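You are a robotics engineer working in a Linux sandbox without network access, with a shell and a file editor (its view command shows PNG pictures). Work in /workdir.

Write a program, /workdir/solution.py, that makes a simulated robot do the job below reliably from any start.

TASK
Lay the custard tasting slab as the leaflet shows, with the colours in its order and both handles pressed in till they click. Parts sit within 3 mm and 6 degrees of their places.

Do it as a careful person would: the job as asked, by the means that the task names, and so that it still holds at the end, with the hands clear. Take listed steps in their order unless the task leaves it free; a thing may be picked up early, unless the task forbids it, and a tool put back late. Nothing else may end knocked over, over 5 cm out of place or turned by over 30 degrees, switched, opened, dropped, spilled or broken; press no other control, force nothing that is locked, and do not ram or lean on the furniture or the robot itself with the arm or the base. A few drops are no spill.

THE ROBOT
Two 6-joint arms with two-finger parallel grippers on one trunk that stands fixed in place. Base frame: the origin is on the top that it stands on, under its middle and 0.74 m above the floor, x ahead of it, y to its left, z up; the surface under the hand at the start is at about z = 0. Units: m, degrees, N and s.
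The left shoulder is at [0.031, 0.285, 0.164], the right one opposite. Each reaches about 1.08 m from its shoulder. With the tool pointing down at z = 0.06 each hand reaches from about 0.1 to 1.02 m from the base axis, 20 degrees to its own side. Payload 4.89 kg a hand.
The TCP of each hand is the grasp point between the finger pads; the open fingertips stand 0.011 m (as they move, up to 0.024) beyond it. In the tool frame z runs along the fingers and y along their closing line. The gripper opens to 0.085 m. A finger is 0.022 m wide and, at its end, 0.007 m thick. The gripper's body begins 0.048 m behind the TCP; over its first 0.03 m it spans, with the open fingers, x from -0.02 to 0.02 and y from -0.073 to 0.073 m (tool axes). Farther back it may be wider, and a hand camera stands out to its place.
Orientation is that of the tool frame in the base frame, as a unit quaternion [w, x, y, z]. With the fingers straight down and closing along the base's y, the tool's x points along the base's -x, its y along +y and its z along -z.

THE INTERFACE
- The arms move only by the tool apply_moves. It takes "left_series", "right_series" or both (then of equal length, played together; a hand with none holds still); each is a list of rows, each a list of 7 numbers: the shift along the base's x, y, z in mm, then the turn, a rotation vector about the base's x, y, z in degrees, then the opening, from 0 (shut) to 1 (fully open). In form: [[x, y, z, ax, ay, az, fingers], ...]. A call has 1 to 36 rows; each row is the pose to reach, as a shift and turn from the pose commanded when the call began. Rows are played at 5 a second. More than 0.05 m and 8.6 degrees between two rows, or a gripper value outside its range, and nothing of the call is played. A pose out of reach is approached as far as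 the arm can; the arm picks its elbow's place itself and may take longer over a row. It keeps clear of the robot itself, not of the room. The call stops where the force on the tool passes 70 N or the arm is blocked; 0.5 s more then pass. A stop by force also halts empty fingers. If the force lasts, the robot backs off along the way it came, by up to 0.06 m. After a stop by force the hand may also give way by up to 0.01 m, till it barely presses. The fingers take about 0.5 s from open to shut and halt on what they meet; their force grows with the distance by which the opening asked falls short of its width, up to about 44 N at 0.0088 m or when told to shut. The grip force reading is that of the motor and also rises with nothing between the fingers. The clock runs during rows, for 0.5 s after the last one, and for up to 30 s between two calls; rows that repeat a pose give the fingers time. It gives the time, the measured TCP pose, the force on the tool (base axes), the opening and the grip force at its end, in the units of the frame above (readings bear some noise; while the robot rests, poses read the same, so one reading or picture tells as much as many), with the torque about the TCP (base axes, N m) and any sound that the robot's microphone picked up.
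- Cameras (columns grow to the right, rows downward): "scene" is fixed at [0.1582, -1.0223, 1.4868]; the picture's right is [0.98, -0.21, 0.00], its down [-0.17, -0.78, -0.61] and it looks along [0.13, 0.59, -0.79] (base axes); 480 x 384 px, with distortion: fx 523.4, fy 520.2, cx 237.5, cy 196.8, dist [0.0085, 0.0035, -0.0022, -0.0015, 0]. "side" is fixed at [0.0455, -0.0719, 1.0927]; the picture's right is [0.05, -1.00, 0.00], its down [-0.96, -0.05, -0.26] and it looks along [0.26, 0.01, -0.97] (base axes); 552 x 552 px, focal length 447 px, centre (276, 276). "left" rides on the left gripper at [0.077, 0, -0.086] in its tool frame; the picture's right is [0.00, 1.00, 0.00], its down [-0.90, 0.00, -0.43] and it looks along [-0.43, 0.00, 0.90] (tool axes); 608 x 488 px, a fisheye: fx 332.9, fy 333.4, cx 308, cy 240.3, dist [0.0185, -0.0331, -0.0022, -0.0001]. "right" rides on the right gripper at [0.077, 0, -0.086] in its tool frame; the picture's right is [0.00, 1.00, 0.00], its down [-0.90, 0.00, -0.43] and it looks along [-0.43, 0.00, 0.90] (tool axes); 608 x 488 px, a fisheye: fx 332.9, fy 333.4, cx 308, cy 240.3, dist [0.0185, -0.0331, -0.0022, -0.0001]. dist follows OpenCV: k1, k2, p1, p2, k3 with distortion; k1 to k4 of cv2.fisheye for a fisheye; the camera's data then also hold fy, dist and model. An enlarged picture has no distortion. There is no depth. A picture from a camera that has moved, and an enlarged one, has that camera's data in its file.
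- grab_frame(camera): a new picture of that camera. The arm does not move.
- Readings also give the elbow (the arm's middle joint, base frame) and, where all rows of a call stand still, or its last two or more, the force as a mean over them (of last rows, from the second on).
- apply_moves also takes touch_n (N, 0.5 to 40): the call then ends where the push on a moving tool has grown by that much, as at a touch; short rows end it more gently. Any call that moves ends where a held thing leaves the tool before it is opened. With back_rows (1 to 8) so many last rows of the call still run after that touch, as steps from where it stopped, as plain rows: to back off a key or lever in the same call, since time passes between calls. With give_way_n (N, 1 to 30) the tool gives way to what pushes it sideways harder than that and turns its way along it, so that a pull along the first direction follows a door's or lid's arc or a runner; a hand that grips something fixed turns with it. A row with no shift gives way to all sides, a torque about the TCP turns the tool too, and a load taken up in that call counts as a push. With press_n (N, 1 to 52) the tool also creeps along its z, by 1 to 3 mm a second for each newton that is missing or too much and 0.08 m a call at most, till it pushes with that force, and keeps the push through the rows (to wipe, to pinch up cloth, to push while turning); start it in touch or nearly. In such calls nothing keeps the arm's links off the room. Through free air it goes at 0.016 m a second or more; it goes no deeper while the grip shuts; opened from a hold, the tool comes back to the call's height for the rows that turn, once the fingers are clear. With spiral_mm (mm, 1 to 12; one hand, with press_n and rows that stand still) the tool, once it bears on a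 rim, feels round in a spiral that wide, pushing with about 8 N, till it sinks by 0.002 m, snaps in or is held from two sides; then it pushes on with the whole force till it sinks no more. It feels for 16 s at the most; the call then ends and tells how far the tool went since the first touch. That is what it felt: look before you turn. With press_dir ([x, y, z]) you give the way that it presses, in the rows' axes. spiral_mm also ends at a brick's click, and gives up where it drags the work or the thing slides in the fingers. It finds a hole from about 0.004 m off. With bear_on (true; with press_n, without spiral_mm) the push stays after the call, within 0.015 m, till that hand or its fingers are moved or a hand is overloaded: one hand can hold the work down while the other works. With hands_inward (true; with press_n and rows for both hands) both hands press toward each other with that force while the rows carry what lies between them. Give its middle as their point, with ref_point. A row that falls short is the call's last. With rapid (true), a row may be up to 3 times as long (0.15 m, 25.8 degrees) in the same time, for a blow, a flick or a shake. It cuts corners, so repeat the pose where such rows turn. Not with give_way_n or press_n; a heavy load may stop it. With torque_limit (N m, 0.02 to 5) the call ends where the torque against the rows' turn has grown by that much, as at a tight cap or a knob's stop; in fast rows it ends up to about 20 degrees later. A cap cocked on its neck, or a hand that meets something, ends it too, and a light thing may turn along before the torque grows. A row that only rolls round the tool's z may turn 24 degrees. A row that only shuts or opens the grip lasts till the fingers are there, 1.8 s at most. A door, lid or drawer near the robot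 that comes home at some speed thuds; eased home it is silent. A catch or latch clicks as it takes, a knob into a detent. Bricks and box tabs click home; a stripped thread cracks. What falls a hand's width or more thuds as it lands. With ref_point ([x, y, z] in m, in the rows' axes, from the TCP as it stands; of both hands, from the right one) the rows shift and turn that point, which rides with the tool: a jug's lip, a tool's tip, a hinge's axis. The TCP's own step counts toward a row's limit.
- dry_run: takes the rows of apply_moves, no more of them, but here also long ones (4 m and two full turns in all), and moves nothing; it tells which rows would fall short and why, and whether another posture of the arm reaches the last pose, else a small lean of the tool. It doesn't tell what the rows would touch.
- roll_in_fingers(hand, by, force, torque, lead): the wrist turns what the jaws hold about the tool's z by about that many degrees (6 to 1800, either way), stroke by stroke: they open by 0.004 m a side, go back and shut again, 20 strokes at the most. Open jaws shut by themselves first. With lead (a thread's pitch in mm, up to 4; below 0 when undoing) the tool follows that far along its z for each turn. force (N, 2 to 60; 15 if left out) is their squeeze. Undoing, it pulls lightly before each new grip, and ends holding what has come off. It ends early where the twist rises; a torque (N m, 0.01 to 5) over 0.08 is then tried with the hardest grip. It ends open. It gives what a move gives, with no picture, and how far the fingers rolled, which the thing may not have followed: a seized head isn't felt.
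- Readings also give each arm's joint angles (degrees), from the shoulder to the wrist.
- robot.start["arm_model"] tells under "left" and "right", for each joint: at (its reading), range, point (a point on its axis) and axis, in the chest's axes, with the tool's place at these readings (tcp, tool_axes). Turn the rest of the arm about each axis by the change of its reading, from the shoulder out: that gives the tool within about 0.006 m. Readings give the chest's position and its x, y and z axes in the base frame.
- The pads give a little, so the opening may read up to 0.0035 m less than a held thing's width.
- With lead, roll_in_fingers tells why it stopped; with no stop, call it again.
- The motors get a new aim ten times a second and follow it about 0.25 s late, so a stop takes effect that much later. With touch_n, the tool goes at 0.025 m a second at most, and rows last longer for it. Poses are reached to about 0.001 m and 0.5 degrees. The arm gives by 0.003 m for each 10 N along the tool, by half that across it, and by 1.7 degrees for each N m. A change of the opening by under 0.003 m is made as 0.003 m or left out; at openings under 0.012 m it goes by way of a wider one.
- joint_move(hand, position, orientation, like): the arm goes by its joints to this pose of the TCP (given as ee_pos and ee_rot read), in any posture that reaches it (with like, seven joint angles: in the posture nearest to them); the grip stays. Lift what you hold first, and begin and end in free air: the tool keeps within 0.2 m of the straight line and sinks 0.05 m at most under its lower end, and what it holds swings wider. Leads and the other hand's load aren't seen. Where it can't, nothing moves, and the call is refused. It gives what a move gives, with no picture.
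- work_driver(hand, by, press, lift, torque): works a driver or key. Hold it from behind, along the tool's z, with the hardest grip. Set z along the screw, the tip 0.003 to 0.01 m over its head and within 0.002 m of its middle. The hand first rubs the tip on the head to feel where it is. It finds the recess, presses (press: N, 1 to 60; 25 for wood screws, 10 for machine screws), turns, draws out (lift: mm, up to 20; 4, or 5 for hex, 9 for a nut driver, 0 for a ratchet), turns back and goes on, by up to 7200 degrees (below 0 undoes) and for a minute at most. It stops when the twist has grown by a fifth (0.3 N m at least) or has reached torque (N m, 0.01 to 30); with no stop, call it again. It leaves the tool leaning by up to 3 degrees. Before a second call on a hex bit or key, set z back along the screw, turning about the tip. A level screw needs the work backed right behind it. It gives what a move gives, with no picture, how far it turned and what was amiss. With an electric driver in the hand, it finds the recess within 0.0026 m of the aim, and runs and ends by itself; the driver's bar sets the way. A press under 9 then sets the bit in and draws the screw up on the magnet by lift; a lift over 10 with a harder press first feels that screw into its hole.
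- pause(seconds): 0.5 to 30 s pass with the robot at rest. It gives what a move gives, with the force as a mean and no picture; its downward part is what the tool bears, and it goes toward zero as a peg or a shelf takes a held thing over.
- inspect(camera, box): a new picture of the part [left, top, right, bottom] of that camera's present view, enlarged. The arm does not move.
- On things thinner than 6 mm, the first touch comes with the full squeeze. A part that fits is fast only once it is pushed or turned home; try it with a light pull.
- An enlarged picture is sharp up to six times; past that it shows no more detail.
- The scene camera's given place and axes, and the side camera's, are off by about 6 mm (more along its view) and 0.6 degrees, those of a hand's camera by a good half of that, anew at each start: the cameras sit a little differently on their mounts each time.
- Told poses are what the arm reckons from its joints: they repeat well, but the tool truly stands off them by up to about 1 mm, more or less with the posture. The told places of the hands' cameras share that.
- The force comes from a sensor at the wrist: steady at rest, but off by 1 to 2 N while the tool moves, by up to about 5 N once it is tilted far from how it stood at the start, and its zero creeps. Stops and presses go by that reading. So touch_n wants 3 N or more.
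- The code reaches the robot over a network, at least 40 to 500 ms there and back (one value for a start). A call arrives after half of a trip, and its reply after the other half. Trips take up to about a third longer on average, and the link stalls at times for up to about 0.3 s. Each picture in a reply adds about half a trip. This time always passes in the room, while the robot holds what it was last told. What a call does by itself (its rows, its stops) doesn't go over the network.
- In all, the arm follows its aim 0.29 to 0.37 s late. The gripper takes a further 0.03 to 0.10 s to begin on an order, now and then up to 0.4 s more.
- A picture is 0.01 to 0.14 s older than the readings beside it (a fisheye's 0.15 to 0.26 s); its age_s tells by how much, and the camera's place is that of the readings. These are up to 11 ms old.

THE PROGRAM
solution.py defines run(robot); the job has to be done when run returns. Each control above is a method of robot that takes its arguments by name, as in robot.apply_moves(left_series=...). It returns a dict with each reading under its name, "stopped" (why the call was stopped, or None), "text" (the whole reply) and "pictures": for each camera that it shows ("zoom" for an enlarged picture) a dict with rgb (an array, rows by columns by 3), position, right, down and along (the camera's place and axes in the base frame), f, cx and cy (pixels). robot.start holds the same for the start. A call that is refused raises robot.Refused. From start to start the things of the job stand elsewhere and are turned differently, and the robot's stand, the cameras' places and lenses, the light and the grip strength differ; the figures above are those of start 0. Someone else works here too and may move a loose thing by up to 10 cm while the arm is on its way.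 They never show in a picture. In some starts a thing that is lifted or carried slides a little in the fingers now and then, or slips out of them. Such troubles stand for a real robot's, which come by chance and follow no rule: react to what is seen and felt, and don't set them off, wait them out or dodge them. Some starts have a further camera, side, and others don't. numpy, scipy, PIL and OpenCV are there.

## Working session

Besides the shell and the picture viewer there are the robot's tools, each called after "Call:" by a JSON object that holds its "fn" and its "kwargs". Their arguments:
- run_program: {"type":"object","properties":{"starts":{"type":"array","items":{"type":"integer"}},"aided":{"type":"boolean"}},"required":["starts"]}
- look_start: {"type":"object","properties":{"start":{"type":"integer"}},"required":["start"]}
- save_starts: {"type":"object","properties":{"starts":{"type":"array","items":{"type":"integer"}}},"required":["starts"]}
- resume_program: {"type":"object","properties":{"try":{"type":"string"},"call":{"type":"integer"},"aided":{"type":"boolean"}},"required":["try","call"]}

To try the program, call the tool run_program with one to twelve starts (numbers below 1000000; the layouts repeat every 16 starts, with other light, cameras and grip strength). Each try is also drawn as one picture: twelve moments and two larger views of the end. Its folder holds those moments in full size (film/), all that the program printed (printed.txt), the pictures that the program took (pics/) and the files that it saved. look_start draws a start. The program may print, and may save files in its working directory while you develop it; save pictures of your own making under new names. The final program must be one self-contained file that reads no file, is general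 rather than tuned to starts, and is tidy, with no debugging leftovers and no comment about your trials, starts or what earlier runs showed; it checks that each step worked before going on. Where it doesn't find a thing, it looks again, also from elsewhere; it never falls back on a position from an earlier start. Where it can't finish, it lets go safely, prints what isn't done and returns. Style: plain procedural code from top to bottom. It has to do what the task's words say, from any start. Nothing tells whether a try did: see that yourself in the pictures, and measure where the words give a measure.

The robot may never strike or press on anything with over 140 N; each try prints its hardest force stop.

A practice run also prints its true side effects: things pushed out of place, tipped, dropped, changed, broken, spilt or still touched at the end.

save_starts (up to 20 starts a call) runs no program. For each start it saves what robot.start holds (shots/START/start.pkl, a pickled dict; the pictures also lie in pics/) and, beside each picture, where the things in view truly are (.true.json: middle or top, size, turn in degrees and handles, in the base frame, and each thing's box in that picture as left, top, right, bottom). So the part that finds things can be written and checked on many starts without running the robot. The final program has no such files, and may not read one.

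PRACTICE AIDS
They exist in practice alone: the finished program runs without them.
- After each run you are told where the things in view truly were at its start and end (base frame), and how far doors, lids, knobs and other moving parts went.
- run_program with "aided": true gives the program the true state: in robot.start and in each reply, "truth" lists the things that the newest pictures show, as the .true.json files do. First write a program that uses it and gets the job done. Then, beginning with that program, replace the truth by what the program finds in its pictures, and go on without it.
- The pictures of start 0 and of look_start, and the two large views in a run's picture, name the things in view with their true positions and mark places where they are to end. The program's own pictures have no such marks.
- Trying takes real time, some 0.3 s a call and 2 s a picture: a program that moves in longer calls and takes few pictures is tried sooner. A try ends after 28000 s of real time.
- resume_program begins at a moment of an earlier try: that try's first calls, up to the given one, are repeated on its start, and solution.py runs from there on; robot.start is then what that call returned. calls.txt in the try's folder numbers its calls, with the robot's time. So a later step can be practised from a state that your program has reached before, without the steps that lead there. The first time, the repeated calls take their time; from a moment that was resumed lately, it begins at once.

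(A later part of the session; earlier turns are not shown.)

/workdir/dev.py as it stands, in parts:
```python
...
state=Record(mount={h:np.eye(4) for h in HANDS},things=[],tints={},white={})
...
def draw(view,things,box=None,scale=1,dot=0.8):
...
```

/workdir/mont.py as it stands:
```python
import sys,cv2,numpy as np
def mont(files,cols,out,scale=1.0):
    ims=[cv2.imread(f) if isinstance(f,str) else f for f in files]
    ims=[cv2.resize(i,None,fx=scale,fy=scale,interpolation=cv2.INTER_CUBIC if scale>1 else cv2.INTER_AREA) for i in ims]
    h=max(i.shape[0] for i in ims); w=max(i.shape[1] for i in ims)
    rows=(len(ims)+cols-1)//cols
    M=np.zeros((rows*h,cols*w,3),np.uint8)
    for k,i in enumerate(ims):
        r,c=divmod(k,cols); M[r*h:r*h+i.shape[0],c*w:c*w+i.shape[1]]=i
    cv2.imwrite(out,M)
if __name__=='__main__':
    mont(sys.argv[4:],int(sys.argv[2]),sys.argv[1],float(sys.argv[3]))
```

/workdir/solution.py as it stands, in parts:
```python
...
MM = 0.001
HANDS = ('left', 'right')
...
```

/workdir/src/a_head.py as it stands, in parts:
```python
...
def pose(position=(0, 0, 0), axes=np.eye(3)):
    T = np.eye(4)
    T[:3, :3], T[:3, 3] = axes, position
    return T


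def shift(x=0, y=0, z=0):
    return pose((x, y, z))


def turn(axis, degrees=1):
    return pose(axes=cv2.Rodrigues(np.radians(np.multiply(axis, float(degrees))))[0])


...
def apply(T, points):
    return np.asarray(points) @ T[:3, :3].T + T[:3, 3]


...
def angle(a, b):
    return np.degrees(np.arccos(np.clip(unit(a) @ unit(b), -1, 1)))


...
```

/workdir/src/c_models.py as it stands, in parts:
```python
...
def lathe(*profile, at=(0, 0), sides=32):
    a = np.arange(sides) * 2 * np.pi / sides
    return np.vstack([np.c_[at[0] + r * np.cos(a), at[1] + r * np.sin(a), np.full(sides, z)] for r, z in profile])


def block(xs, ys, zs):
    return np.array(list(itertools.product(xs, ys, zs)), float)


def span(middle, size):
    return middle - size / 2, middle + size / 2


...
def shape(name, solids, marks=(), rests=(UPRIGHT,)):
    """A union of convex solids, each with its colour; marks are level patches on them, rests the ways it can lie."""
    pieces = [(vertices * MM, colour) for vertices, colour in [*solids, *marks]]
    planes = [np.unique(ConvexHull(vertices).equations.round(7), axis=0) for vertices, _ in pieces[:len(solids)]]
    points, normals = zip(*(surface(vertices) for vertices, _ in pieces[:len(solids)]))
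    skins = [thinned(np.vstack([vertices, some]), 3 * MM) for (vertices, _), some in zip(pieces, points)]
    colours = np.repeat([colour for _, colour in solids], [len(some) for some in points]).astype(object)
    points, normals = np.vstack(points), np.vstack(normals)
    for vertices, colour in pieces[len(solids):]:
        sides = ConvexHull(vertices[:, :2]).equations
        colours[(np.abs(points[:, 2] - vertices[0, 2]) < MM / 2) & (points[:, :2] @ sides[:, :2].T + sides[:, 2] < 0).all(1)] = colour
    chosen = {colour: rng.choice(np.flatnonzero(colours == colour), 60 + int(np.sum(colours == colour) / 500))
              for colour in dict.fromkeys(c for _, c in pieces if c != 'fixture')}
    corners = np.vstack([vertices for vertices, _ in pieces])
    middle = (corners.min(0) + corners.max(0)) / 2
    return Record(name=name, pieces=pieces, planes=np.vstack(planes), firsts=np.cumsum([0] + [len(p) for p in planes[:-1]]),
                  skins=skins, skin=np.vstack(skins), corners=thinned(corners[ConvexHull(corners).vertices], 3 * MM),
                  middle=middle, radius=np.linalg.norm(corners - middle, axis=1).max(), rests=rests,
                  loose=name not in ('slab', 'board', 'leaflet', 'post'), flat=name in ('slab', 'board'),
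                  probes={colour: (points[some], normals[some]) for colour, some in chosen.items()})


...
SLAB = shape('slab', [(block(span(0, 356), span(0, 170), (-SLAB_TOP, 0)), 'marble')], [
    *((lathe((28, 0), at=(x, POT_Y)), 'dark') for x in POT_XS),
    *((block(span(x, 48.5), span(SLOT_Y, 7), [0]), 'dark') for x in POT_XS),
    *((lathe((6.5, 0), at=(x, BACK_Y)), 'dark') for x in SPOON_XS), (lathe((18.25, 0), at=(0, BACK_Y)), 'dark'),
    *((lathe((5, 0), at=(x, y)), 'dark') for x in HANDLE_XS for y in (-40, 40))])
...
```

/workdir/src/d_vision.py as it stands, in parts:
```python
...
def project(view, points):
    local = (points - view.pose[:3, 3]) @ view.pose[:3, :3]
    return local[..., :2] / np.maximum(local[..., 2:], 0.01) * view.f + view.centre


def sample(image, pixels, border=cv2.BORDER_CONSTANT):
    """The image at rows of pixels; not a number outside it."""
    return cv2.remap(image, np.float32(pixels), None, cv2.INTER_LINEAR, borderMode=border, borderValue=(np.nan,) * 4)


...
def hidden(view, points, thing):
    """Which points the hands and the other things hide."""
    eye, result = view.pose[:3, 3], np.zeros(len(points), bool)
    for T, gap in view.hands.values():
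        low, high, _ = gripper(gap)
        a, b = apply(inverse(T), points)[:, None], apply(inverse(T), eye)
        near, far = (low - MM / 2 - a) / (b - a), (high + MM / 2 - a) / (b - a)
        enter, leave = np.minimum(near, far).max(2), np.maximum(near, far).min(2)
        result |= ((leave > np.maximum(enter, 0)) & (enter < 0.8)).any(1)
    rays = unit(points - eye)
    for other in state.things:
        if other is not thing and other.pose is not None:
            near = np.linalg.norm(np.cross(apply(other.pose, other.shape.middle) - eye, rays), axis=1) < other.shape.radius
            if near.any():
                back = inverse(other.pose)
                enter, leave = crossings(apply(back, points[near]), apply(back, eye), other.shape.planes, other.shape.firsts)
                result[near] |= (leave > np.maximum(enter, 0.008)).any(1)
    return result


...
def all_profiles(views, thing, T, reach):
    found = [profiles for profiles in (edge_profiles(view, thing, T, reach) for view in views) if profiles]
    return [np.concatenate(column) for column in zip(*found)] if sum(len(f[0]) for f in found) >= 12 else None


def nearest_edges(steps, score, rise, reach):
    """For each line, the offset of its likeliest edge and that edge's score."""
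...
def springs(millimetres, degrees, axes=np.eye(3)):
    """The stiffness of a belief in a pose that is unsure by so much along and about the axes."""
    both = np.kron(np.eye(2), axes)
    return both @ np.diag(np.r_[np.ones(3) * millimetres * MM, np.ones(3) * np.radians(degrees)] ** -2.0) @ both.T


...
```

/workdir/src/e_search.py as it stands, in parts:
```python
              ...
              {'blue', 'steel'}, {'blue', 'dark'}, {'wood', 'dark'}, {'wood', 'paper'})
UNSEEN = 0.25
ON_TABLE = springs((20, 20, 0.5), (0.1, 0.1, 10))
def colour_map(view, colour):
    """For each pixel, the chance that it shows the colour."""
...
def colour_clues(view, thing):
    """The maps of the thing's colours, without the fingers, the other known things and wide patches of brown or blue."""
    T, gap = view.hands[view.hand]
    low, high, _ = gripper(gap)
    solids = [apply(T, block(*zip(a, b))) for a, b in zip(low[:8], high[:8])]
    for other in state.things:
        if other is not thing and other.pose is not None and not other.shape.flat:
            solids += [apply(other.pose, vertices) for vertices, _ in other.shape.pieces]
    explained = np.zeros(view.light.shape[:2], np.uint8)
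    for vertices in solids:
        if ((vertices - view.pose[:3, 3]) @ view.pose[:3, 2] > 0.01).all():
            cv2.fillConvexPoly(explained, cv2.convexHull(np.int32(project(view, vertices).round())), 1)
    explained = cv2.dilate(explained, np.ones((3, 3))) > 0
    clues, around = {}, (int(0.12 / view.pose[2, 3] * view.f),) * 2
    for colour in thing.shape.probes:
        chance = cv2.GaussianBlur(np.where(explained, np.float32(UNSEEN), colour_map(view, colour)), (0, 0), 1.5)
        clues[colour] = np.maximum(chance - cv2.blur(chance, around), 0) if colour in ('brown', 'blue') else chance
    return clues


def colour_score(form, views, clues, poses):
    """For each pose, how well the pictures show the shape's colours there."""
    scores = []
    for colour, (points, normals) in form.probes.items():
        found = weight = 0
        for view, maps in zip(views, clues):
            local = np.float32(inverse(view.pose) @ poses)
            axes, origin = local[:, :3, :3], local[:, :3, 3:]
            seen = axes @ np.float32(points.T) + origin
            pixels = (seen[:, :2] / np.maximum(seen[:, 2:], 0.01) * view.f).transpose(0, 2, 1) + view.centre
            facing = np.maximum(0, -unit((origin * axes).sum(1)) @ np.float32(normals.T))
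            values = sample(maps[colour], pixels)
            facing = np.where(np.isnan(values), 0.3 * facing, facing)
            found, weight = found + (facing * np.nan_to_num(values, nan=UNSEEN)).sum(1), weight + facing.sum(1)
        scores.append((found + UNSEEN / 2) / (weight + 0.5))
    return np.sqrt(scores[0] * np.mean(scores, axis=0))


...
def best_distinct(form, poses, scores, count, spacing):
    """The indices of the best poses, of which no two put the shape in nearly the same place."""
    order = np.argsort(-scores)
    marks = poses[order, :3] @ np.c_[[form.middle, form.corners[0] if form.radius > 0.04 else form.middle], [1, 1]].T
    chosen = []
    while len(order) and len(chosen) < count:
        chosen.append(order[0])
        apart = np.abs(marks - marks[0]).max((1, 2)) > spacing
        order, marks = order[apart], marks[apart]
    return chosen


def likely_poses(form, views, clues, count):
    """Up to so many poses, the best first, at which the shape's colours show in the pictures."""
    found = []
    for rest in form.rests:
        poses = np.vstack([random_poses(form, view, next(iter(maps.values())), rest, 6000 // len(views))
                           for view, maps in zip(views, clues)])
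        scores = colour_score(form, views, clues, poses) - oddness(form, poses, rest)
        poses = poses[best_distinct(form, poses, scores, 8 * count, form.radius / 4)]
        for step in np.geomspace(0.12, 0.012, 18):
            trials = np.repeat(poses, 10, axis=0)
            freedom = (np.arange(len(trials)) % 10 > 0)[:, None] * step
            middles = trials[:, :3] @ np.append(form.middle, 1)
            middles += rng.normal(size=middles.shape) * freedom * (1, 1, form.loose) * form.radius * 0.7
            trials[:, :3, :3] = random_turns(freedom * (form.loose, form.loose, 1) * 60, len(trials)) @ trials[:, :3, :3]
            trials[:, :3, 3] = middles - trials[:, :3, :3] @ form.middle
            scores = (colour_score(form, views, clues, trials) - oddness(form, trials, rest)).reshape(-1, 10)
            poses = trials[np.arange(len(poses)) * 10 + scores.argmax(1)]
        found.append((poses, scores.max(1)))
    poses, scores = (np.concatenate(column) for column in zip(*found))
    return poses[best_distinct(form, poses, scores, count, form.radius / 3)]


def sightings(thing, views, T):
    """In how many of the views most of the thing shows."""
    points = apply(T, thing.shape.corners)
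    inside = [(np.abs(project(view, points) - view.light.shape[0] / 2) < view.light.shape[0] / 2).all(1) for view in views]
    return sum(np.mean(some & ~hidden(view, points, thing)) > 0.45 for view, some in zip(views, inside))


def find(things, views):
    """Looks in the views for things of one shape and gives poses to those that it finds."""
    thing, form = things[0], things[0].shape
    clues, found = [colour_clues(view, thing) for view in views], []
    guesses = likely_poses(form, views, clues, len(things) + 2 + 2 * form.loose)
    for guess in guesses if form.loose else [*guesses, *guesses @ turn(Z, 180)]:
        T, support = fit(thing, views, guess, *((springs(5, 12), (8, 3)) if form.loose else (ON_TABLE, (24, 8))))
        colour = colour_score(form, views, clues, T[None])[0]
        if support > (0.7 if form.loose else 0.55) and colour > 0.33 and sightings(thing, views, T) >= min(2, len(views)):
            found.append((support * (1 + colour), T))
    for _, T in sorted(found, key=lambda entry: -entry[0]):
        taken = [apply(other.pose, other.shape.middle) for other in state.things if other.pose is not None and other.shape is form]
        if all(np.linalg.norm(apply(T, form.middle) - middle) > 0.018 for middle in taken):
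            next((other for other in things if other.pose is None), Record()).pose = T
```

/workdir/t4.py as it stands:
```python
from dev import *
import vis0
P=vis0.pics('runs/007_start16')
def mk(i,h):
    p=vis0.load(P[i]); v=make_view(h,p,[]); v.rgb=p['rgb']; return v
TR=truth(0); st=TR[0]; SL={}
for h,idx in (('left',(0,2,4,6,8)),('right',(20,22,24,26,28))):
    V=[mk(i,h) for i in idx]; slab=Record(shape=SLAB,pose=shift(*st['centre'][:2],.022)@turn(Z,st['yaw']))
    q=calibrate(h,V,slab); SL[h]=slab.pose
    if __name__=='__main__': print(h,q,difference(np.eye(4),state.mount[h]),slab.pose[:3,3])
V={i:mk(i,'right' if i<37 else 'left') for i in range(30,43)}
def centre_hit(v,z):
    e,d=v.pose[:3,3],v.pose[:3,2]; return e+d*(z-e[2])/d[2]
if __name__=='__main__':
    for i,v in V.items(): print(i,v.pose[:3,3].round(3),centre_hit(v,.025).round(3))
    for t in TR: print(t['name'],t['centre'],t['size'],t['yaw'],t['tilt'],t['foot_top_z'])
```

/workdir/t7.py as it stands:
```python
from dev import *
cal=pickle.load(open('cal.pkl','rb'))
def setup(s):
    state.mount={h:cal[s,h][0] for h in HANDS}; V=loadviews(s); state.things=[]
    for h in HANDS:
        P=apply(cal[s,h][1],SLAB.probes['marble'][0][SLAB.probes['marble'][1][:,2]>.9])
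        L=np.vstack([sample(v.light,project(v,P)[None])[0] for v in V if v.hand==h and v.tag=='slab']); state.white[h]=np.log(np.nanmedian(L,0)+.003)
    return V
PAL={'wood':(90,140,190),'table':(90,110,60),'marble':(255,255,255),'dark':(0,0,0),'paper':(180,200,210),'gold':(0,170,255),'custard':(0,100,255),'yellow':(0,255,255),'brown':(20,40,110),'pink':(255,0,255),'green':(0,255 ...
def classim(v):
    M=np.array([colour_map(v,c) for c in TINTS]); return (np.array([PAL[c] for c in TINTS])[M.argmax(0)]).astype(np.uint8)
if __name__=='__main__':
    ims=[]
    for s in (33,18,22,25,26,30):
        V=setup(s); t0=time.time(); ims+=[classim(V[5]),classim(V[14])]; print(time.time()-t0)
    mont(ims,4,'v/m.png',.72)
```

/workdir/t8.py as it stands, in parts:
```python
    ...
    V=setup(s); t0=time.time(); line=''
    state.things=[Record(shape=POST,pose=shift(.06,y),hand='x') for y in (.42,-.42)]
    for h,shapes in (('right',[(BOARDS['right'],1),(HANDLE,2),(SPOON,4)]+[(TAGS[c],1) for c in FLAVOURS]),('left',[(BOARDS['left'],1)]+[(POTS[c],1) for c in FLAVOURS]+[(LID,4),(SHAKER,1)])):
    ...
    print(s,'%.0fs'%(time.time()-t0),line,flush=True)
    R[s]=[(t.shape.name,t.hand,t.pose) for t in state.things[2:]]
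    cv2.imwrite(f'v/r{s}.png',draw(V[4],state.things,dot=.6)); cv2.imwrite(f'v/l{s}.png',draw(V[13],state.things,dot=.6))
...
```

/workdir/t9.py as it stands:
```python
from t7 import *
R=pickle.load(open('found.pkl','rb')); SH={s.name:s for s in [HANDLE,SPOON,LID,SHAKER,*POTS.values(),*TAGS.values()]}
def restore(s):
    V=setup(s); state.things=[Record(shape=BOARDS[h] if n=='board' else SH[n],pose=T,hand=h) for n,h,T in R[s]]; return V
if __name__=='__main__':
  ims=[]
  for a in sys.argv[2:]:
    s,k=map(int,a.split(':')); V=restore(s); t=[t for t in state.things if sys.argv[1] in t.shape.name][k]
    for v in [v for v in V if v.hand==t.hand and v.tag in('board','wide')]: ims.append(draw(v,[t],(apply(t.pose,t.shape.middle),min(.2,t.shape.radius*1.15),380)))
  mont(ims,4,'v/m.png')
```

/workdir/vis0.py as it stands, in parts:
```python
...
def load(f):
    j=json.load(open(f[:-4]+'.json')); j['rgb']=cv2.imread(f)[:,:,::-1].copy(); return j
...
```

View /workdir/v/m.png

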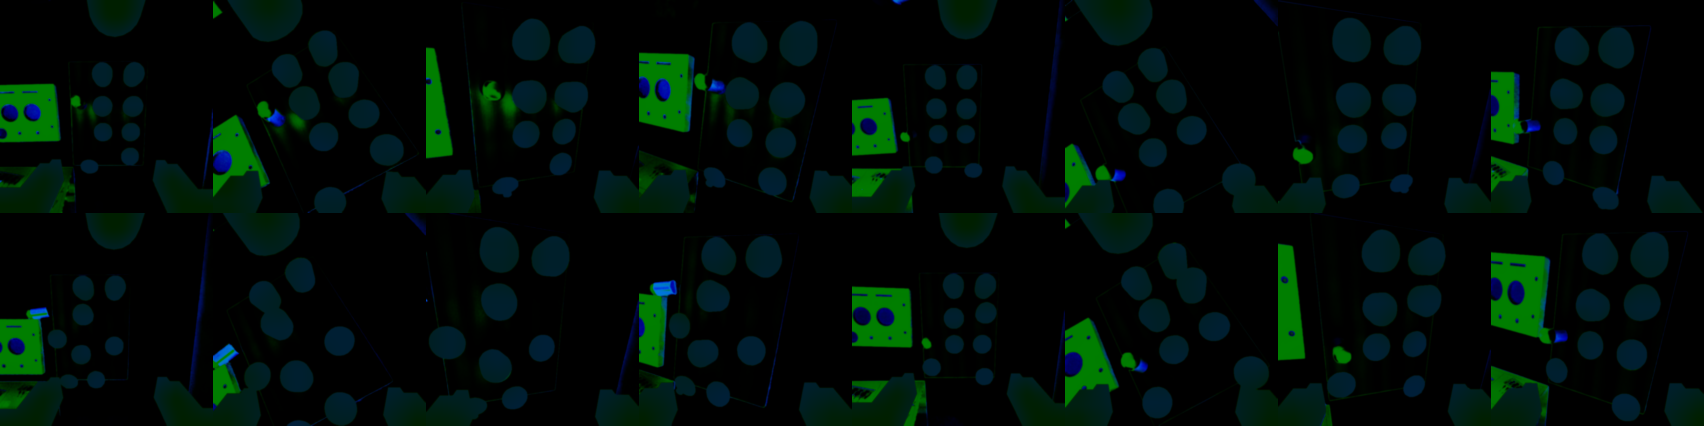

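```bash
cd /workdir && python - <<'EOF'
s=open('src/e_search.py').read()
s=s.replace("""        if other is not thing and other.pose is not None and not other.shape.flat:
            solids += [apply(other.pose, vertices) for vertices, _ in other.shape.pieces]""","""        if other is not thing and other.pose is not None:
            solids += [apply(other.pose, vertices) for vertices, colour in other.shape.pieces if colour not in ('marble', 'wood')]""")
s=s.replace("in ('brown', 'blue') else","in ('brown', 'blue', 'steel') else").replace("wide patches of brown or blue","wide dull patches")
s=s.replace("np.c_[[form.middle, form.corners[0] if form.radius > 0.04 else form.middle], [1, 1]].T","np.c_[[form.middle, form.middle + Z * form.radius / 2], [1, 1]].T")
s=s.replace("""        found.append((poses, scores.max(1)))
    poses, scores = (np.concatenate(column) for column in zip(*found))
    return poses[best_distinct(form, poses, scores, count, form.radius / 3)]""","""        scores = scores.max(1)
        found += [poses[i] for i in best_distinct(form, poses, scores, count, form.radius / 3) if scores[i] > 0.27]
    return found""")
s=s.replace("Up to so many poses, the best first, at which","For each way of resting, up to so many poses at which")
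s=s.replace("len(things) + 2 + 2 * form.loose","len(things) + 2").replace("[*guesses, *guesses @ turn(Z, 180)]","guesses + [T @ turn(Z, 180) for T in guesses]")
s=s.replace("np.float32(normals.T))\n","np.float32(normals.T)) ** 2\n").replace("(found + UNSEEN / 2) / (weight + 0.5)","(found + UNSEEN / 5) / (weight + 0.2)")
s=s.replace("colour > 0.33","colour > 0.28")
open('src/e_search.py','w').write(s)
s=open('src/c_models.py').read()
s=s.replace(" flat=name in ('slab', 'board'),","")
open('src/c_models.py','w').write(s)
s=open('t8.py').read()
s=s.replace("for y in (.42,-.42)]","for y in (.42,-.42)]+[Record(shape=SLAB,pose=cal[s,'left'][1],hand='x')]").replace("things[2:]","things[3:]")
open('t8.py','w').write(s)
EOF
python t8.py
```

```text
33 8s  bod[84|53] hae[96 92|63] spn[93 90 95 92|66] yeg[93|46] !!!brg[|40] pig[98|55] grg[88|10] bod[86|56] yet[94|] brt[87|45] pit[92|] grt[93|19] lid[95 98 94 97|71] !!!shr[|]
18 8s  bod[86|58] hae[95 92|62] spn[85 88 83 83|69] yeg[92|57] !!!brg[|39] pig[94|62] grg[97|00] bod[89|24] yet[94|] brt[86|] pit[94|] grt[97|] lid[98 98 95 95|] !!!shr[|84]
19 9s  bod[86|53] hae[95 95|68] spn[92 92 90 89|80] yeg[93|] !!!brg[|71] pig[97|57] grg[96|35] bod[92|37] yet[98|] brt[89|] pit[95|51] grt[96|] lid[97 96 93 96|] shr[81|]
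20 9s  bod[84|59] hae[94 94|53] spn[90 91 91 89|77] !!!yeg[|67] brg[86|53] pig[97|55] grg[82|38] bod[91|24] yet[97|] brt[89|37] pit[96|50] grt[95|40] lid[99 100 94 94|] !!!shr[|]
21 9s  bod[84|58] hae[96 96|68] spn[91 92 90 92|69] yeg[97|54] !!!brg[|48] pig[98|60] grg[84|] bod[95|54] yet[97|39] brt[89|35] pit[96|] grt[91|35] lid[97 91 94 95|] !!!shr[|]
22 9s  bod[85|55] hae[94 92|54] spn[92 92 95 93|73] yeg[96|] brg[83|34] pig[98|00] grg[99|] bod[90|53] yet[97|] brt[91|49] pit[93|] grt[92|28] lid[98 97 91 94|28] !!!shr[|]
23 9s  bod[87|61] hae[95 98|58] spn[90 94 91 91|77] yeg[94|] !!!brg[|47] pig[94|58] grg[92|] bod[92|50] yet[93|] brt[88|50] pit[94|] grt[93|50] lid[97 98 94 95|] shr[77|]
25 8s  bod[84|63] hae[94 91|62] spn[89 93 94 91|79] yeg[94|] !!!brg[|48] pig[97|65] grg[96|] bod[90|58] yet[95|45] brt[84|47] pit[94|] grt[94|46] lid[98 99 95 95|] shr[94|61]
26 9s  bod[85|55] hae[88 97|59] spn[93 91 94 93|86] yeg[97|53] brg[83|47] pig[96|67] grg[95|] bod[56|33] yet[95|] brt[89|62] pit[90|] grt[94|44] lid[95 95 93 98|42] shr[81|59]
27 8s  bod[83|64] hae[94 92|57] spn[90 92 95 89|86] yeg[89|] !!!brg[|51] pig[91|67] grg[83|] bod[91|62] yet[91|37] brt[78|] pit[91|] grt[92|38] lid[94 99 94 96|] shr[74|58]
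30 8s  bod[84|60] hae[94 95|59] spn[91 91 91 90|75] yeg[91|] !!!brg[|48] pig[92|63] grg[91|00] bod[93|25] yet[96|] brt[88|] pit[92|] grt[95|47] lid[97 97 97 98|] !!!shr[|]
31 9s  bod[83|52] hae[91 95|53] spn[91 93 91 90|65] yeg[93|] !!!brg[|56] pig[98|57] grg[96|] bod[93|23] yet[91|37] brt[88|51] pit[93|44] grt[93|41] lid[96 97 92 98|] !!!shr[|]
```

```bash
cd /workdir && sed -i "s/not in ('marble', 'wood')\]/not in ('marble', 'wood', 'fixture')]/; s/np.float32(normals.T)) \*\* 2/np.float32(normals.T))/; s/if scores\[i\] > 0.27/if scores[i] > 0.2/" src/e_search.py && cat > t12.py <<'EOF'
from t9 import *
ims=[]
for s,p in ((33,(.30,.29)),(22,(.42,.242)),(20,(.35,.29)),(31,(.39,.25))):
    V=restore(s); state.things+=[Record(shape=POST,pose=shift(.06,y),hand='x') for y in (.42,-.42)]+[Record(shape=SLAB,pose=cal[s,'left'][1],hand='x')]
    t=[t for t in state.things if t.shape is SHAKER][0]; t.pose=None; W=V[13:17]; clues=[colour_clues(v,t) for v in W]
    P=np.array([shift(x,y,z) for x in np.arange(-.05,.05,.003)+p[0] for y in np.arange(-.05,.05,.003)+p[1] for z in (0,.009)]); T=P[colour_score(SHAKER,W,clues,P).argmax()]
    for T in [T]+likely_poses(SHAKER,W,clues,3):
        T2,q=fit(t,W,T,springs(5,12),(8,3)); print(s,T[:3,3].round(3),round(angle(T[:3,2],Z)),colour_score(SHAKER,W,clues,np.array([T,T2])).round(2),round(q,2),sightings(t,W,T2))
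        if t.pose is None: t.pose=T2
    for v,c in zip(W,clues):
        b=(apply(t.pose,SHAKER.middle),.045,220); ims.append(draw(v,[t],b,dot=.6)); v.rgb=np.uint8(255*np.dstack([colour_map(v,'wood')*.4,c['steel']*.5,c['blue']])); ims.append(draw(v,[],b))
mont(ims,8,'v/m.png')
EOF
python t12.py
```

```text
33 [0.331 0.315 0.   ] 0 [0.27 0.24] 0.83 4
33 [ 0.328  0.313 -0.001] 2 [0.29 0.25] 0.82 4
33 [0.589 0.023 0.022] 1 [0.26 0.26] 0.0 0
33 [0.576 0.029 0.018] 2 [0.26 0.26] 0.0 0
33 [ 0.569 -0.021  0.018] 89 [0.27 0.27] 0.0 0
33 [ 0.561 -0.004  0.038] 89 [0.27 0.27] 0.0 0
33 [ 0.595 -0.01   0.035] 87 [0.26 0.26] 0.0 0
22 [0.421 0.243 0.   ] 0 [0.25 0.24] 0.78 4
22 [ 0.423  0.242 -0.001] 3 [0.26 0.23] 0.8 4
22 [0.695 0.672 0.027] 0 [0.25 0.25] 0.0 0
22 [0.422 0.246 0.013] 4 [0.24 0.23] 0.79 4
22 [0.687 0.706 0.038] 90 [0.25 0.25] 0.0 0
22 [0.673 0.56  0.028] 87 [0.21 0.21] 0.13 0
20 [0.321 0.315 0.   ] 0 [0.25 0.22] 0.81 4
20 [ 0.316  0.314 -0.   ] 5 [0.27 0.24] 0.83 4
20 [0.708 0.672 0.011] 1 [0.24 0.24] 0.0 0
20 [0.324 0.321 0.013] 3 [0.23 0.24] 0.83 4
31 [0.412 0.299 0.   ] 0 [0.19 0.19] 0.65 4
31 [0.126 0.698 0.023] 0 [0.25 0.25] 0.0 0
31 [0.296 0.064 0.019] 0 [0.25 0.25] 0.0 0
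31 [0.149 0.698 0.03 ] 0 [0.25 0.25] 0.0 0
31 [ 0.61  -0.006  0.035] 90 [0.26 0.26] 0.0 0
31 [0.321 0.046 0.04 ] 89 [0.26 0.26] 0.0 0
31 [0.408 0.054 0.034] 91 [0.26 0.26] 0.0 0
```

View /workdir/v/m.png

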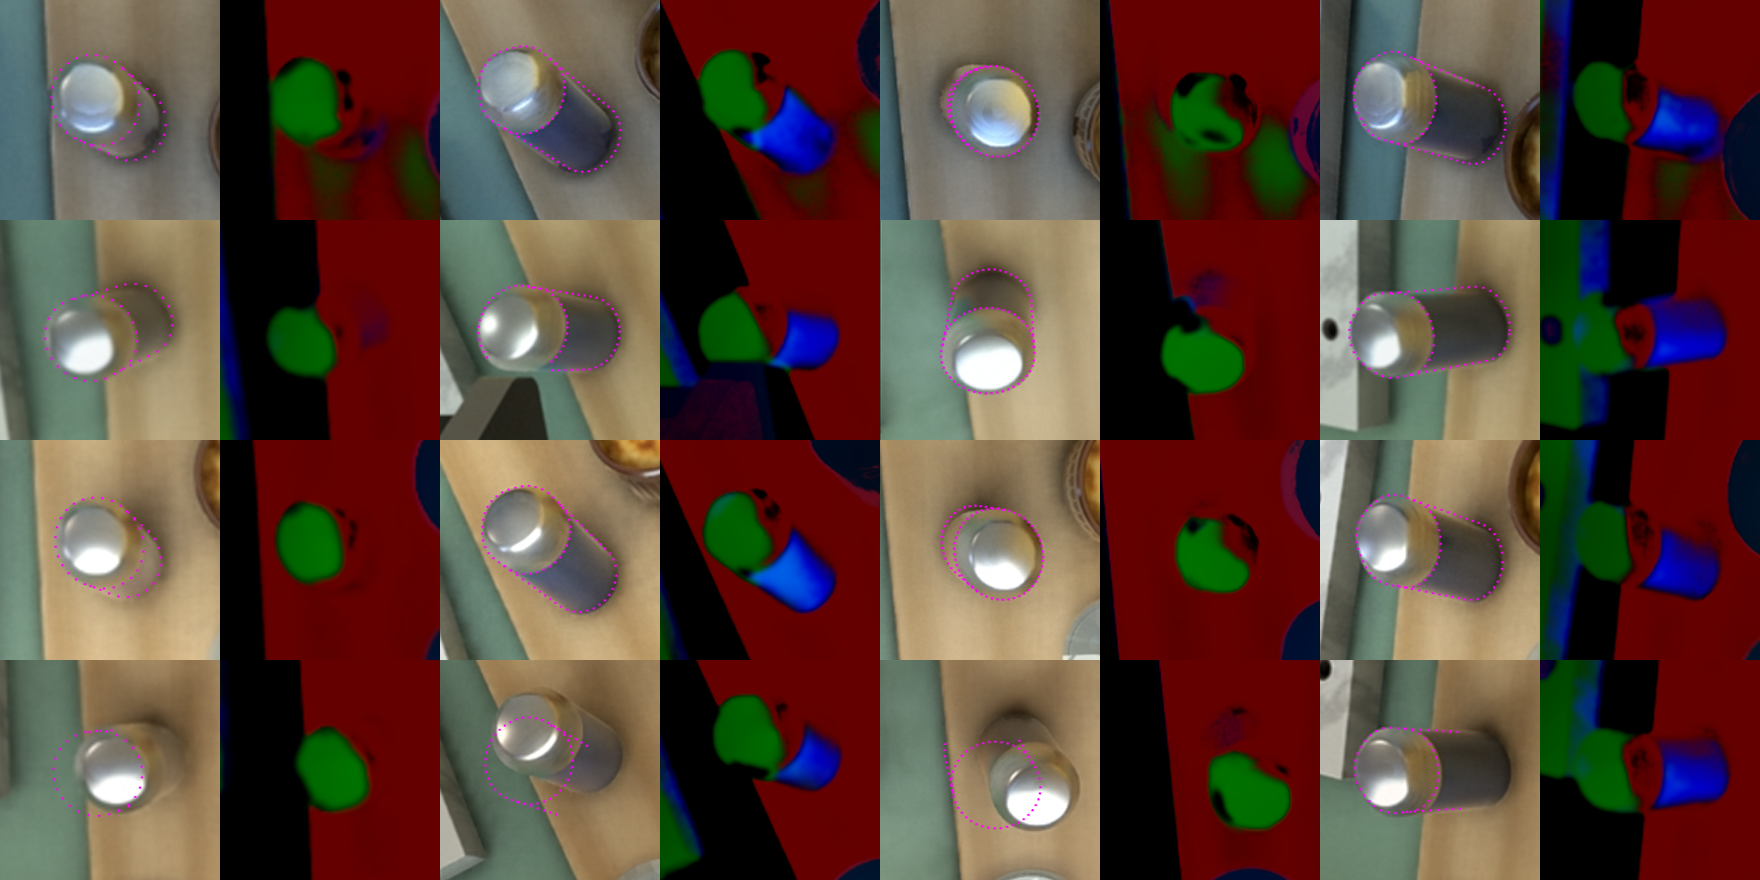

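```bash
cd /workdir && python - <<'EOF'
s=open('src/c_models.py').read()
s=s.replace("""    for vertices, colour in pieces[len(solids):]:
""","""    for sides in planes if len(points) < 30000 else ():
        colours[((points + normals * MM / 2) @ sides[:, :3].T + sides[:, 3] < 0).all(1)] = None
    for vertices, colour in pieces[len(solids):]:
""").replace("for sides in planes if len(points) < 30000 else ():","for sides in planes:")
open('src/c_models.py','w').write(s)
s=open('src/e_search.py').read()
s=s.replace("UNSEEN = 0.25","UNSEEN = 0.18").replace("if scores[i] > 0.2]","if scores[i] > 0.22]")
open('src/e_search.py','w').write(s)
EOF
time python -c "import dev"; python t8.py; python - <<'EOF'
import pickle,numpy as np
R=pickle.load(open('/workdir/found.pkl','rb'))
for s in R: print(s,[(T[:3,3].round(4).tolist(),round(np.degrees(np.arccos(T[2,2])),1)) for n,h,T in R[s] if n in('shaker',) and T is not None],[(round(T[2,3]*1e3,1),round(np.degrees(np.arccos(T[2,2])))) for n,h,T in R[s] if ('pot' in n or 'lid' in n or 'tag' in n) and T is not None])
EOF
```

```text
33 8s  bod[84|42] hae[95 93|63] spn[93 92 92 94|68] yeg[94|] brg[89|36] pig[99|60] grg[86|51] bod[94|24] yet[93|] brt[87|69] pit[93|] grt[94|58] lid[99 95 96 98|61] shr[79|55]
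18 8s  bod[86|47] hae[96 92|61] spn[85 89 85 83|68] yeg[91|] brg[83|48] pig[97|65] grg[97|54] bod[89|57] yet[93|] brt[86|] pit[93|] grt[97|49] lid[97 98 94 95|] shr[83|44]
19 9s  bod[85|57] hae[94 96|71] spn[91 94 91 92|79] yeg[92|] brg[84|56] pig[96|45] grg[90|50] bod[93|59] yet[98|] brt[89|71] pit[94|50] grt[95|53] lid[97 96 93 95|] shr[78|59]
20 9s  bod[84|55] hae[93 95|55] spn[89 90 90 92|76] yeg[94|] brg[88|59] pig[98|61] grg[81|57] bod[91|27] yet[98|] brt[89|] pit[96|47] grt[94|51] lid[99 99 94 96|] shr[81|45]
21 9s  bod[84|42] hae[96 96|57] spn[93 90 91 91|83] yeg[96|] brg[92|47] pig[98|67] grg[82|49] bod[94|61] yet[96|] brt[88|71] pit[95|] grt[92|49] lid[99 94 91 96|] shr[82|54]
22 9s  bod[85|41] hae[91 95|57] spn[95 92 93 92|72] yeg[97|37] brg[80|37] pig[99|58] grg[98|53] bod[90|57] yet[96|] brt[91|72] pit[93|] grt[93|47] lid[99 97 92 94|33] shr[77|50]
23 10s  bod[85|54] hae[96 98|59] spn[92 93 95 91|75] yeg[93|] brg[81|53] pig[96|41] grg[88|50] bod[92|53] yet[95|] brt[90|] pit[94|] grt[94|51] lid[96 98 94 93|] shr[76|47]
25 11s  bod[85|41] hae[90 95|63] spn[93 90 93 90|80] yeg[95|] brg[82|47] pig[98|65] grg[91|58] bod[90|53] yet[93|] brt[87|65] pit[93|] grt[94|46] lid[98 100 94 95|] shr[92|58]
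26 10s  bod[85|41] hae[87 97|61] spn[94 93 92 94|85] yeg[96|] brg[91|45] pig[99|63] grg[94|56] bod[87|31] yet[95|] brt[90|63] pit[88|57] grt[94|46] lid[95 96 98 94|43] shr[82|47]
27 10s  bod[83|57] hae[95 93|58] spn[95 92 90 96|82] yeg[89|] brg[83|50] pig[90|60] grg[83|53] bod[90|61] yet[93|32] brt[79|] pit[93|] grt[92|43] lid[94 98 93 97|] shr[77|61]
30 10s  bod[84|47] hae[94 94|59] spn[92 93 91 91|73] yeg[93|] brg[85|51] pig[92|52] grg[90|48] bod[93|59] yet[97|] brt[87|63] pit[93|48] grt[91|50] lid[97 97 96 98|] !!!shr[|71]
31 9s  bod[85|55] hae[91 96|50] spn[90 91 92 93|65] yeg[93|] brg[87|58] pig[96|52] grg[96|51] bod[93|57] yet[91|] brt[87|] pit[94|50] grt[93|53] lid[97 97 92 96|] shr[77|]
33 [([0.3258, 0.3143, 0.0104], np.float64(2.9))] [(np.float64(8.8), 1), (np.float64(8.6), 1), (np.float64(8.6), 0), (np.float64(8.7), 6), (np.float64(8.9), 2), (np.float64(8.4), 1), (np.float64(8.9), 1), (np.float64(8.9), 2), (np.float64(10.2), 1), (np.float64(9.7), 0), (np.float64(10.0), 24), (np.float64(9.7), 0)]
18 [([0.315, 0.2924, 0.0103], np.float64(0.2))] [(np.float64(9.3), 3), (np.float64(9.8), 9), (np.float64(9.4), 0), (np.float64(9.3), 1), (np.float64(9.3), 2), (np.float64(9.2), 0), (np.float64(9.0), 2), (np.float64(9.1), 2), (np.float64(9.3), 1), (np.float64(9.1), 1), (np.float64(9.3), 1), (np.float64(10.2), 1)]
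19 [([0.2415, 0.2793, 0.0139], np.float64(87.3))] [(np.float64(8.8), 2), (np.float64(8.7), 1), (np.float64(9.0), 2), (np.float64(9.0), 6), (np.float64(8.7), 2), (np.float64(9.2), 0), (np.float64(8.8), 2), (np.float64(8.9), 2), (np.float64(10.0), 1), (np.float64(10.0), 1), (np.float64(10.1), 0), (np.float64(10.6), 0)]
20 [([0.3174, 0.3201, 0.0109], np.float64(2.2))] [(np.float64(9.3), 0), (np.float64(10.7), 4), (np.float64(9.4), 1), (np.float64(9.7), 3), (np.float64(9.3), 2), (np.float64(8.9), 3), (np.float64(8.9), 1), (np.float64(9.0), 3), (np.float64(10.8), 1), (np.float64(10.9), 0), (np.float64(10.0), 0), (np.float64(9.7), 20)]
21 [([0.3136, 0.3244, 0.0102], np.float64(1.9))] [(np.float64(9.1), 0), (np.float64(9.5), 1), (np.float64(8.9), 0), (np.float64(10.1), 10), (np.float64(8.8), 2), (np.float64(8.9), 2), (np.float64(8.9), 2), (np.float64(8.8), 2), (np.float64(10.5), 1), (np.float64(10.2), 0), (np.float64(10.3), 0), (np.float64(10.5), 1)]
22 [([0.4172, 0.2486, 0.0107], np.float64(2.3))] [(np.float64(10.3), 1), (np.float64(9.1), 13), (np.float64(8.7), 1), (np.float64(8.8), 1), (np.float64(9.4), 2), (np.float64(9.4), 1), (np.float64(9.4), 2), (np.float64(9.4), 2), (np.float64(10.6), 1), (np.float64(10.9), 0), (np.float64(11.1), 1), (np.float64(8.9), 18)]
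23 [([0.2524, 0.2287, 0.0015], np.float64(2.4))] [(np.float64(8.9), 1), (np.float64(8.9), 2), (np.float64(8.9), 2), (np.float64(8.8), 5), (np.float64(9.3), 2), (np.float64(9.3), 1), (np.float64(9.6), 1), (np.float64(9.6), 2), (np.float64(10.8), 0), (np.float64(10.6), 0), (np.float64(10.3), 1), (np.float64(10.0), 23)]
25 [([0.4566, 0.2966, 0.0167], np.float64(89.3))] [(np.float64(8.6), 0), (np.float64(8.5), 10), (np.float64(8.8), 1), (np.float64(9.0), 9), (np.float64(10.2), 2), (np.float64(9.8), 0), (np.float64(10.3), 3), (np.float64(10.1), 1), (np.float64(10.7), 0), (np.float64(10.6), 1), (np.float64(10.0), 0), (np.float64(10.4), 2)]
26 [([0.3233, 0.2085, 0.0124], np.float64(1.9))] [(np.float64(9.5), 1), (np.float64(9.2), 1), (np.float64(10.5), 1), (np.float64(9.6), 2), (np.float64(10.0), 3), (np.float64(9.5), 2), (np.float64(10.1), 2), (np.float64(9.5), 1), (np.float64(10.6), 1), (np.float64(8.9), 19), (np.float64(9.7), 1), (np.float64(10.2), 4)]
27 [([0.3114, 0.2221, 0.0176], np.float64(92.1))] [(np.float64(8.7), 2), (np.float64(9.1), 10), (np.float64(8.8), 2), (np.float64(9.3), 9), (np.float64(9.3), 2), (np.float64(8.2), 2), (np.float64(9.2), 2), (np.float64(9.7), 2), (np.float64(10.9), 0), (np.float64(10.8), 0), (np.float64(10.7), 1), (np.float64(9.4), 22)]
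30 [] [(np.float64(10.2), 3), (np.float64(9.0), 1), (np.float64(9.0), 1), (np.float64(9.1), 10), (np.float64(9.7), 2), (np.float64(9.5), 1), (np.float64(9.6), 2), (np.float64(9.7), 3), (np.float64(10.6), 1), (np.float64(10.6), 1), (np.float64(10.9), 1), (np.float64(10.8), 0)]
31 [([0.409, 0.31, 0.0102], np.float64(0.7))] [(np.float64(8.6), 2), (np.float64(8.6), 1), (np.float64(8.4), 1), (np.float64(8.3), 1), (np.float64(9.1), 2), (np.float64(8.7), 2), (np.float64(8.7), 2), (np.float64(8.9), 3), (np.float64(10.4), 1), (np.float64(10.3), 1), (np.float64(10.5), 0), (np.float64(9.5), 1)]
real	0m1.602s
user	0m2.530s
sys	0m0.183s
```

```bash
cd /workdir && cat > t13.py <<'EOF'
from t9 import *
import dev,copy
from scipy.spatial import ConvexHull
def quick(name,solids,marks=()):
    pieces=[(v*MM,c) for v,c in [*solids,*marks]]; planes=[np.unique(ConvexHull(v).equations.round(7),axis=0) for v,_ in pieces[:len(solids)]]
    c=np.vstack([v for v,_ in pieces]); m=(c.min(0)+c.max(0))/2
    return Record(name=name,pieces=pieces,planes=np.vstack(planes),firsts=np.cumsum([0]+[len(p) for p in planes[:-1]]),middle=m,radius=np.linalg.norm(c-m,axis=1).max())
def hs(p):
    r,R,cr,c0,c1,pr,pl=p; circle=lathe((r,0),sides=12)
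    rings=[np.c_[circle[:,0],40-R+(R+circle[:,1])*np.sin(a),-R+(R+circle[:,1])*np.cos(a)] for a in np.linspace(0,np.pi/2,5)]
    half=[np.vstack(q) for q in zip(rings,rings[1:])]+[lathe(*pp,at=(0,40),sides=12) for pp in (((r,-R),(r,-c0)),((cr,-c0),(cr,-c1)),((pr,-c1),(pr,3-pl),(1.5,-pl)))]
    f=np.array([1,-1,1]); return quick('h',[(v,'gold') for v in [np.vstack([rings[0],rings[0]*f]),*half,*(v*f for v in half)]])
MAKE={'pot':(lambda p,c:quick('p',[(lathe((p[0],0),(p[1],p[2])),c),(lathe((p[3],p[2]),(p[3],35),(p[3]-.7,36)),c)],[(lathe((p[4],36)),'custard')]),[25.3,26.7,31,27.9,24.5]),
 'shaker':(lambda p,c:quick('s',[(lathe((p[0],0),(p[0],p[1])),'blue'),(lathe((p[2],p[1]),(p[2],p[3]),(p[4],p[5])),'steel')]),[16.2,47,16.3,55,12.5,61]),
 'lid':(lambda p,c:quick('l',[(lathe((p[0],p[1]),(p[0],p[2]),(p[3],30)),'gold'),(lathe((p[4],12),(p[4],p[1]),sides=16),'gold'),(lathe((p[5],0),(p[6],p[7]),(p[6],p[7]+p[8]),(15,12)),'glass')]),[8,19,28.5,6.3,4.5,23,28,6,2]),
 'handle':(lambda p,c:hs(p),[4.5,11,6.6,31,34,2.8,47]),
 'tag':(lambda p,c:quick('t',[(block(span(0,p[0]),span(0,p[1]),(0,p[2])),c)]),[44,3,36]),
 'spoon':(lambda p,c:quick('s',[(lathe((p[0]-1,-54.5),(p[0],-53.5),(p[0],p[1]),(p[2],p[3]),sides=16),'brown'),(lathe((p[4],p[3]),(p[4],28),sides=8),'steel'),(lathe((1,p[5]),(.85,p[5]+p[6]*.5),(.55,p[5]+p[6]*.84),(.1,p[5]+p[6]),sides=20)[:,[0,2,1]]*(p[7],1,p[8])+(0,0,p[9]),'steel')]),[4.4,5,3.4,7,1.6,-2,5,10.5,15,41])}
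kind=sys.argv[1]; cases=[]
for s in (19,22,23,21,27):
    V=restore(s); env=(dict(state.mount),dict(state.white),list(state.things))
    for t in [t for t in state.things if kind in t.shape.name and t.pose is not None][:4 if kind in('pot','tag') else 2]:
        cases.append((env,t,[v for v in V if v.hand==t.hand and v.tag=='board'],1))
state.mount={h:np.eye(4) for h in HANDS}; state.things=[]; state.white={h:np.zeros(3) for h in HANDS}
import t4
for h,i in (('left',0),('right',20)):
    v=t4.mk(i,h); P=apply(t4.SL[h],SLAB.probes['marble'][0][SLAB.probes['marble'][1][:,2]>.9]); state.white[h]=np.log(np.nanmedian(sample(v.light,project(v,P)[None])[0],0)+.003)
env=(dict(state.mount),dict(state.white),[])
for k,sh,T,idx in (('lid',LID,shift(.3806,.2959,.0099),(37,38)),('shaker',SHAKER,shift(.2633,.2883,.0105),(39,40)),('pot',POTS['yellow'],shift(.252,.3845,.009),(41,)),('pot',POTS['brown'],shift(.3793,.3895,.009),(42,)),('spoon',SPOON,shift(.4472,-.2017,.0236)@turn(Z,-92)@turn(X,-90),(32,33,34,35)),('handle',HANDLE,shift(.2585,-.3143,.0573)@turn(Z,-92),(30,31))):
    if k==kind: cases.append((env,Record(shape=sh,pose=T),[t4.V[i] for i in idx],5))
def cost(p,keep=False):
    tot=w=0; forms={}
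    for env,t,W,wt in cases:
        state.mount,state.white,state.things=env; c=t.shape.pieces[0][1]; old=t.shape
        t.shape=forms.setdefault(c,None) or forms.__setitem__(c,MAKE[kind][0](p,c)) or forms[c]
        g=t.pose
        if kind in('pot','shaker') and g[2,2]>.99: g=pose(g[:3,3]); st=springs(2,(.1,.1,5))
        elif kind=='lid' and g[2,2]>.99: g=pose(g[:3,3]); st=springs(2,(.1,.1,5))
        else: st=springs(2,3)
        T,q=fit(t,W,g,st,()); pr=all_profiles(W,t,T,1.2*MM); o,sc=nearest_edges(*pr[2:],1.2*MM); tot+=wt*np.mean(np.minimum(np.abs(o)/MM,.8)**2); w+=wt; t.shape=old
        if keep: t.pose=T
    return tot/w
p=np.array(MAKE[kind][1],float); c0=cost(p,True); c0=cost(p,True); print(kind,'start',round(c0,4))
for d in (.6,.3,.15):
    for i in range(len(p)):
        for sg in (1,-1):
            moved=False
            while True:
                q=p.copy(); q[i]+=sg*d
                try: c=cost(q)
                except Exception: break
                if c<c0-2e-4: p,c0,moved=q,c,True
                else: break
            if moved: break
    c0=cost(p,True)
print(kind,p.round(2),round(c0,4),[round(t.pose[2,3]*1e3,1) for _,t,_,_ in cases])
EOF
sed -i 's/v=make_view(h,p,\[\])/v=make_view(h,p,{})/' t4.py; export OMP_NUM_THREADS=1; (for k in pot lid tag; do python t13.py $k; done) > v/a.txt 2>&1 & (for k in shaker handle spoon; do python t13.py $k; done) > v/b.txt 2>&1; wait; cat v/a.txt v/b.txt
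```

```text
pot start 0.1532
pot [25.   27.75 31.15 28.5  24.5 ] 0.1212 [np.float64(8.4), np.float64(8.6), np.float64(8.4), np.float64(8.3), np.float64(9.1), np.float64(9.1), np.float64(8.9), np.float64(8.9), np.float64(9.3), np.float64(9.0), np.float64(9.4), np.float64(9.2), np.float64(8.6), np.float64(8.7), np.float64(8.8), np.float64(8.6), np.float64(9.4), np.float64(9.4), np.float64(8.9), np.float64(9.4), np.float64(8.4), np.float64(8.9)]
lid start 0.1054
lid [ 8.   18.55 26.85  4.65  4.8  24.35 28.    6.3   0.95] 0.0743 [np.float64(11.2), np.float64(10.9), np.float64(11.5), np.float64(11.6), np.float64(11.7), np.float64(11.5), np.float64(11.4), np.float64(10.9), np.float64(11.6), np.float64(11.7), np.float64(10.8)]
tag start 0.1281
tag [43.4   3.15 34.65] 0.1155 [np.float64(9.9), np.float64(10.4), np.float64(9.6), np.float64(10.0), np.float64(10.0), np.float64(10.6), np.float64(10.1), np.float64(10.2), np.float64(10.2), np.float64(10.2), np.float64(10.0), np.float64(10.2), np.float64(10.2), np.float64(10.7), np.float64(10.1), np.float64(10.9), np.float64(9.3), np.float64(10.5), np.float64(9.4), np.float64(10.4)]
shaker start 0.1639
shaker [15.6  47.9  16.3  55.45 12.5  61.  ] 0.112 [np.float64(16.5), np.float64(10.0), np.float64(1.3), np.float64(9.7), np.float64(17.3), np.float64(9.8)]
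handle start 0.1139
handle [ 4.5  11.9   6.6  31.6  36.1   2.95 47.3 ] 0.089 [np.float64(13.6), np.float64(13.8), np.float64(13.8), np.float64(13.9), np.float64(4.6), np.float64(13.2), np.float64(13.0), np.float64(14.3), np.float64(12.3), np.float64(11.9), np.float64(57.8)]
spoon start 0.1444
spoon [ 4.4   5.75  2.95  7.    1.   -1.4   4.4  10.5  15.   40.7 ] 0.1207 [np.float64(23.9), np.float64(23.4), np.float64(23.2), np.float64(23.4), np.float64(24.0), np.float64(23.6), np.float64(23.8), np.float64(24.4), np.float64(22.6), np.float64(23.1), np.float64(23.7)]
```

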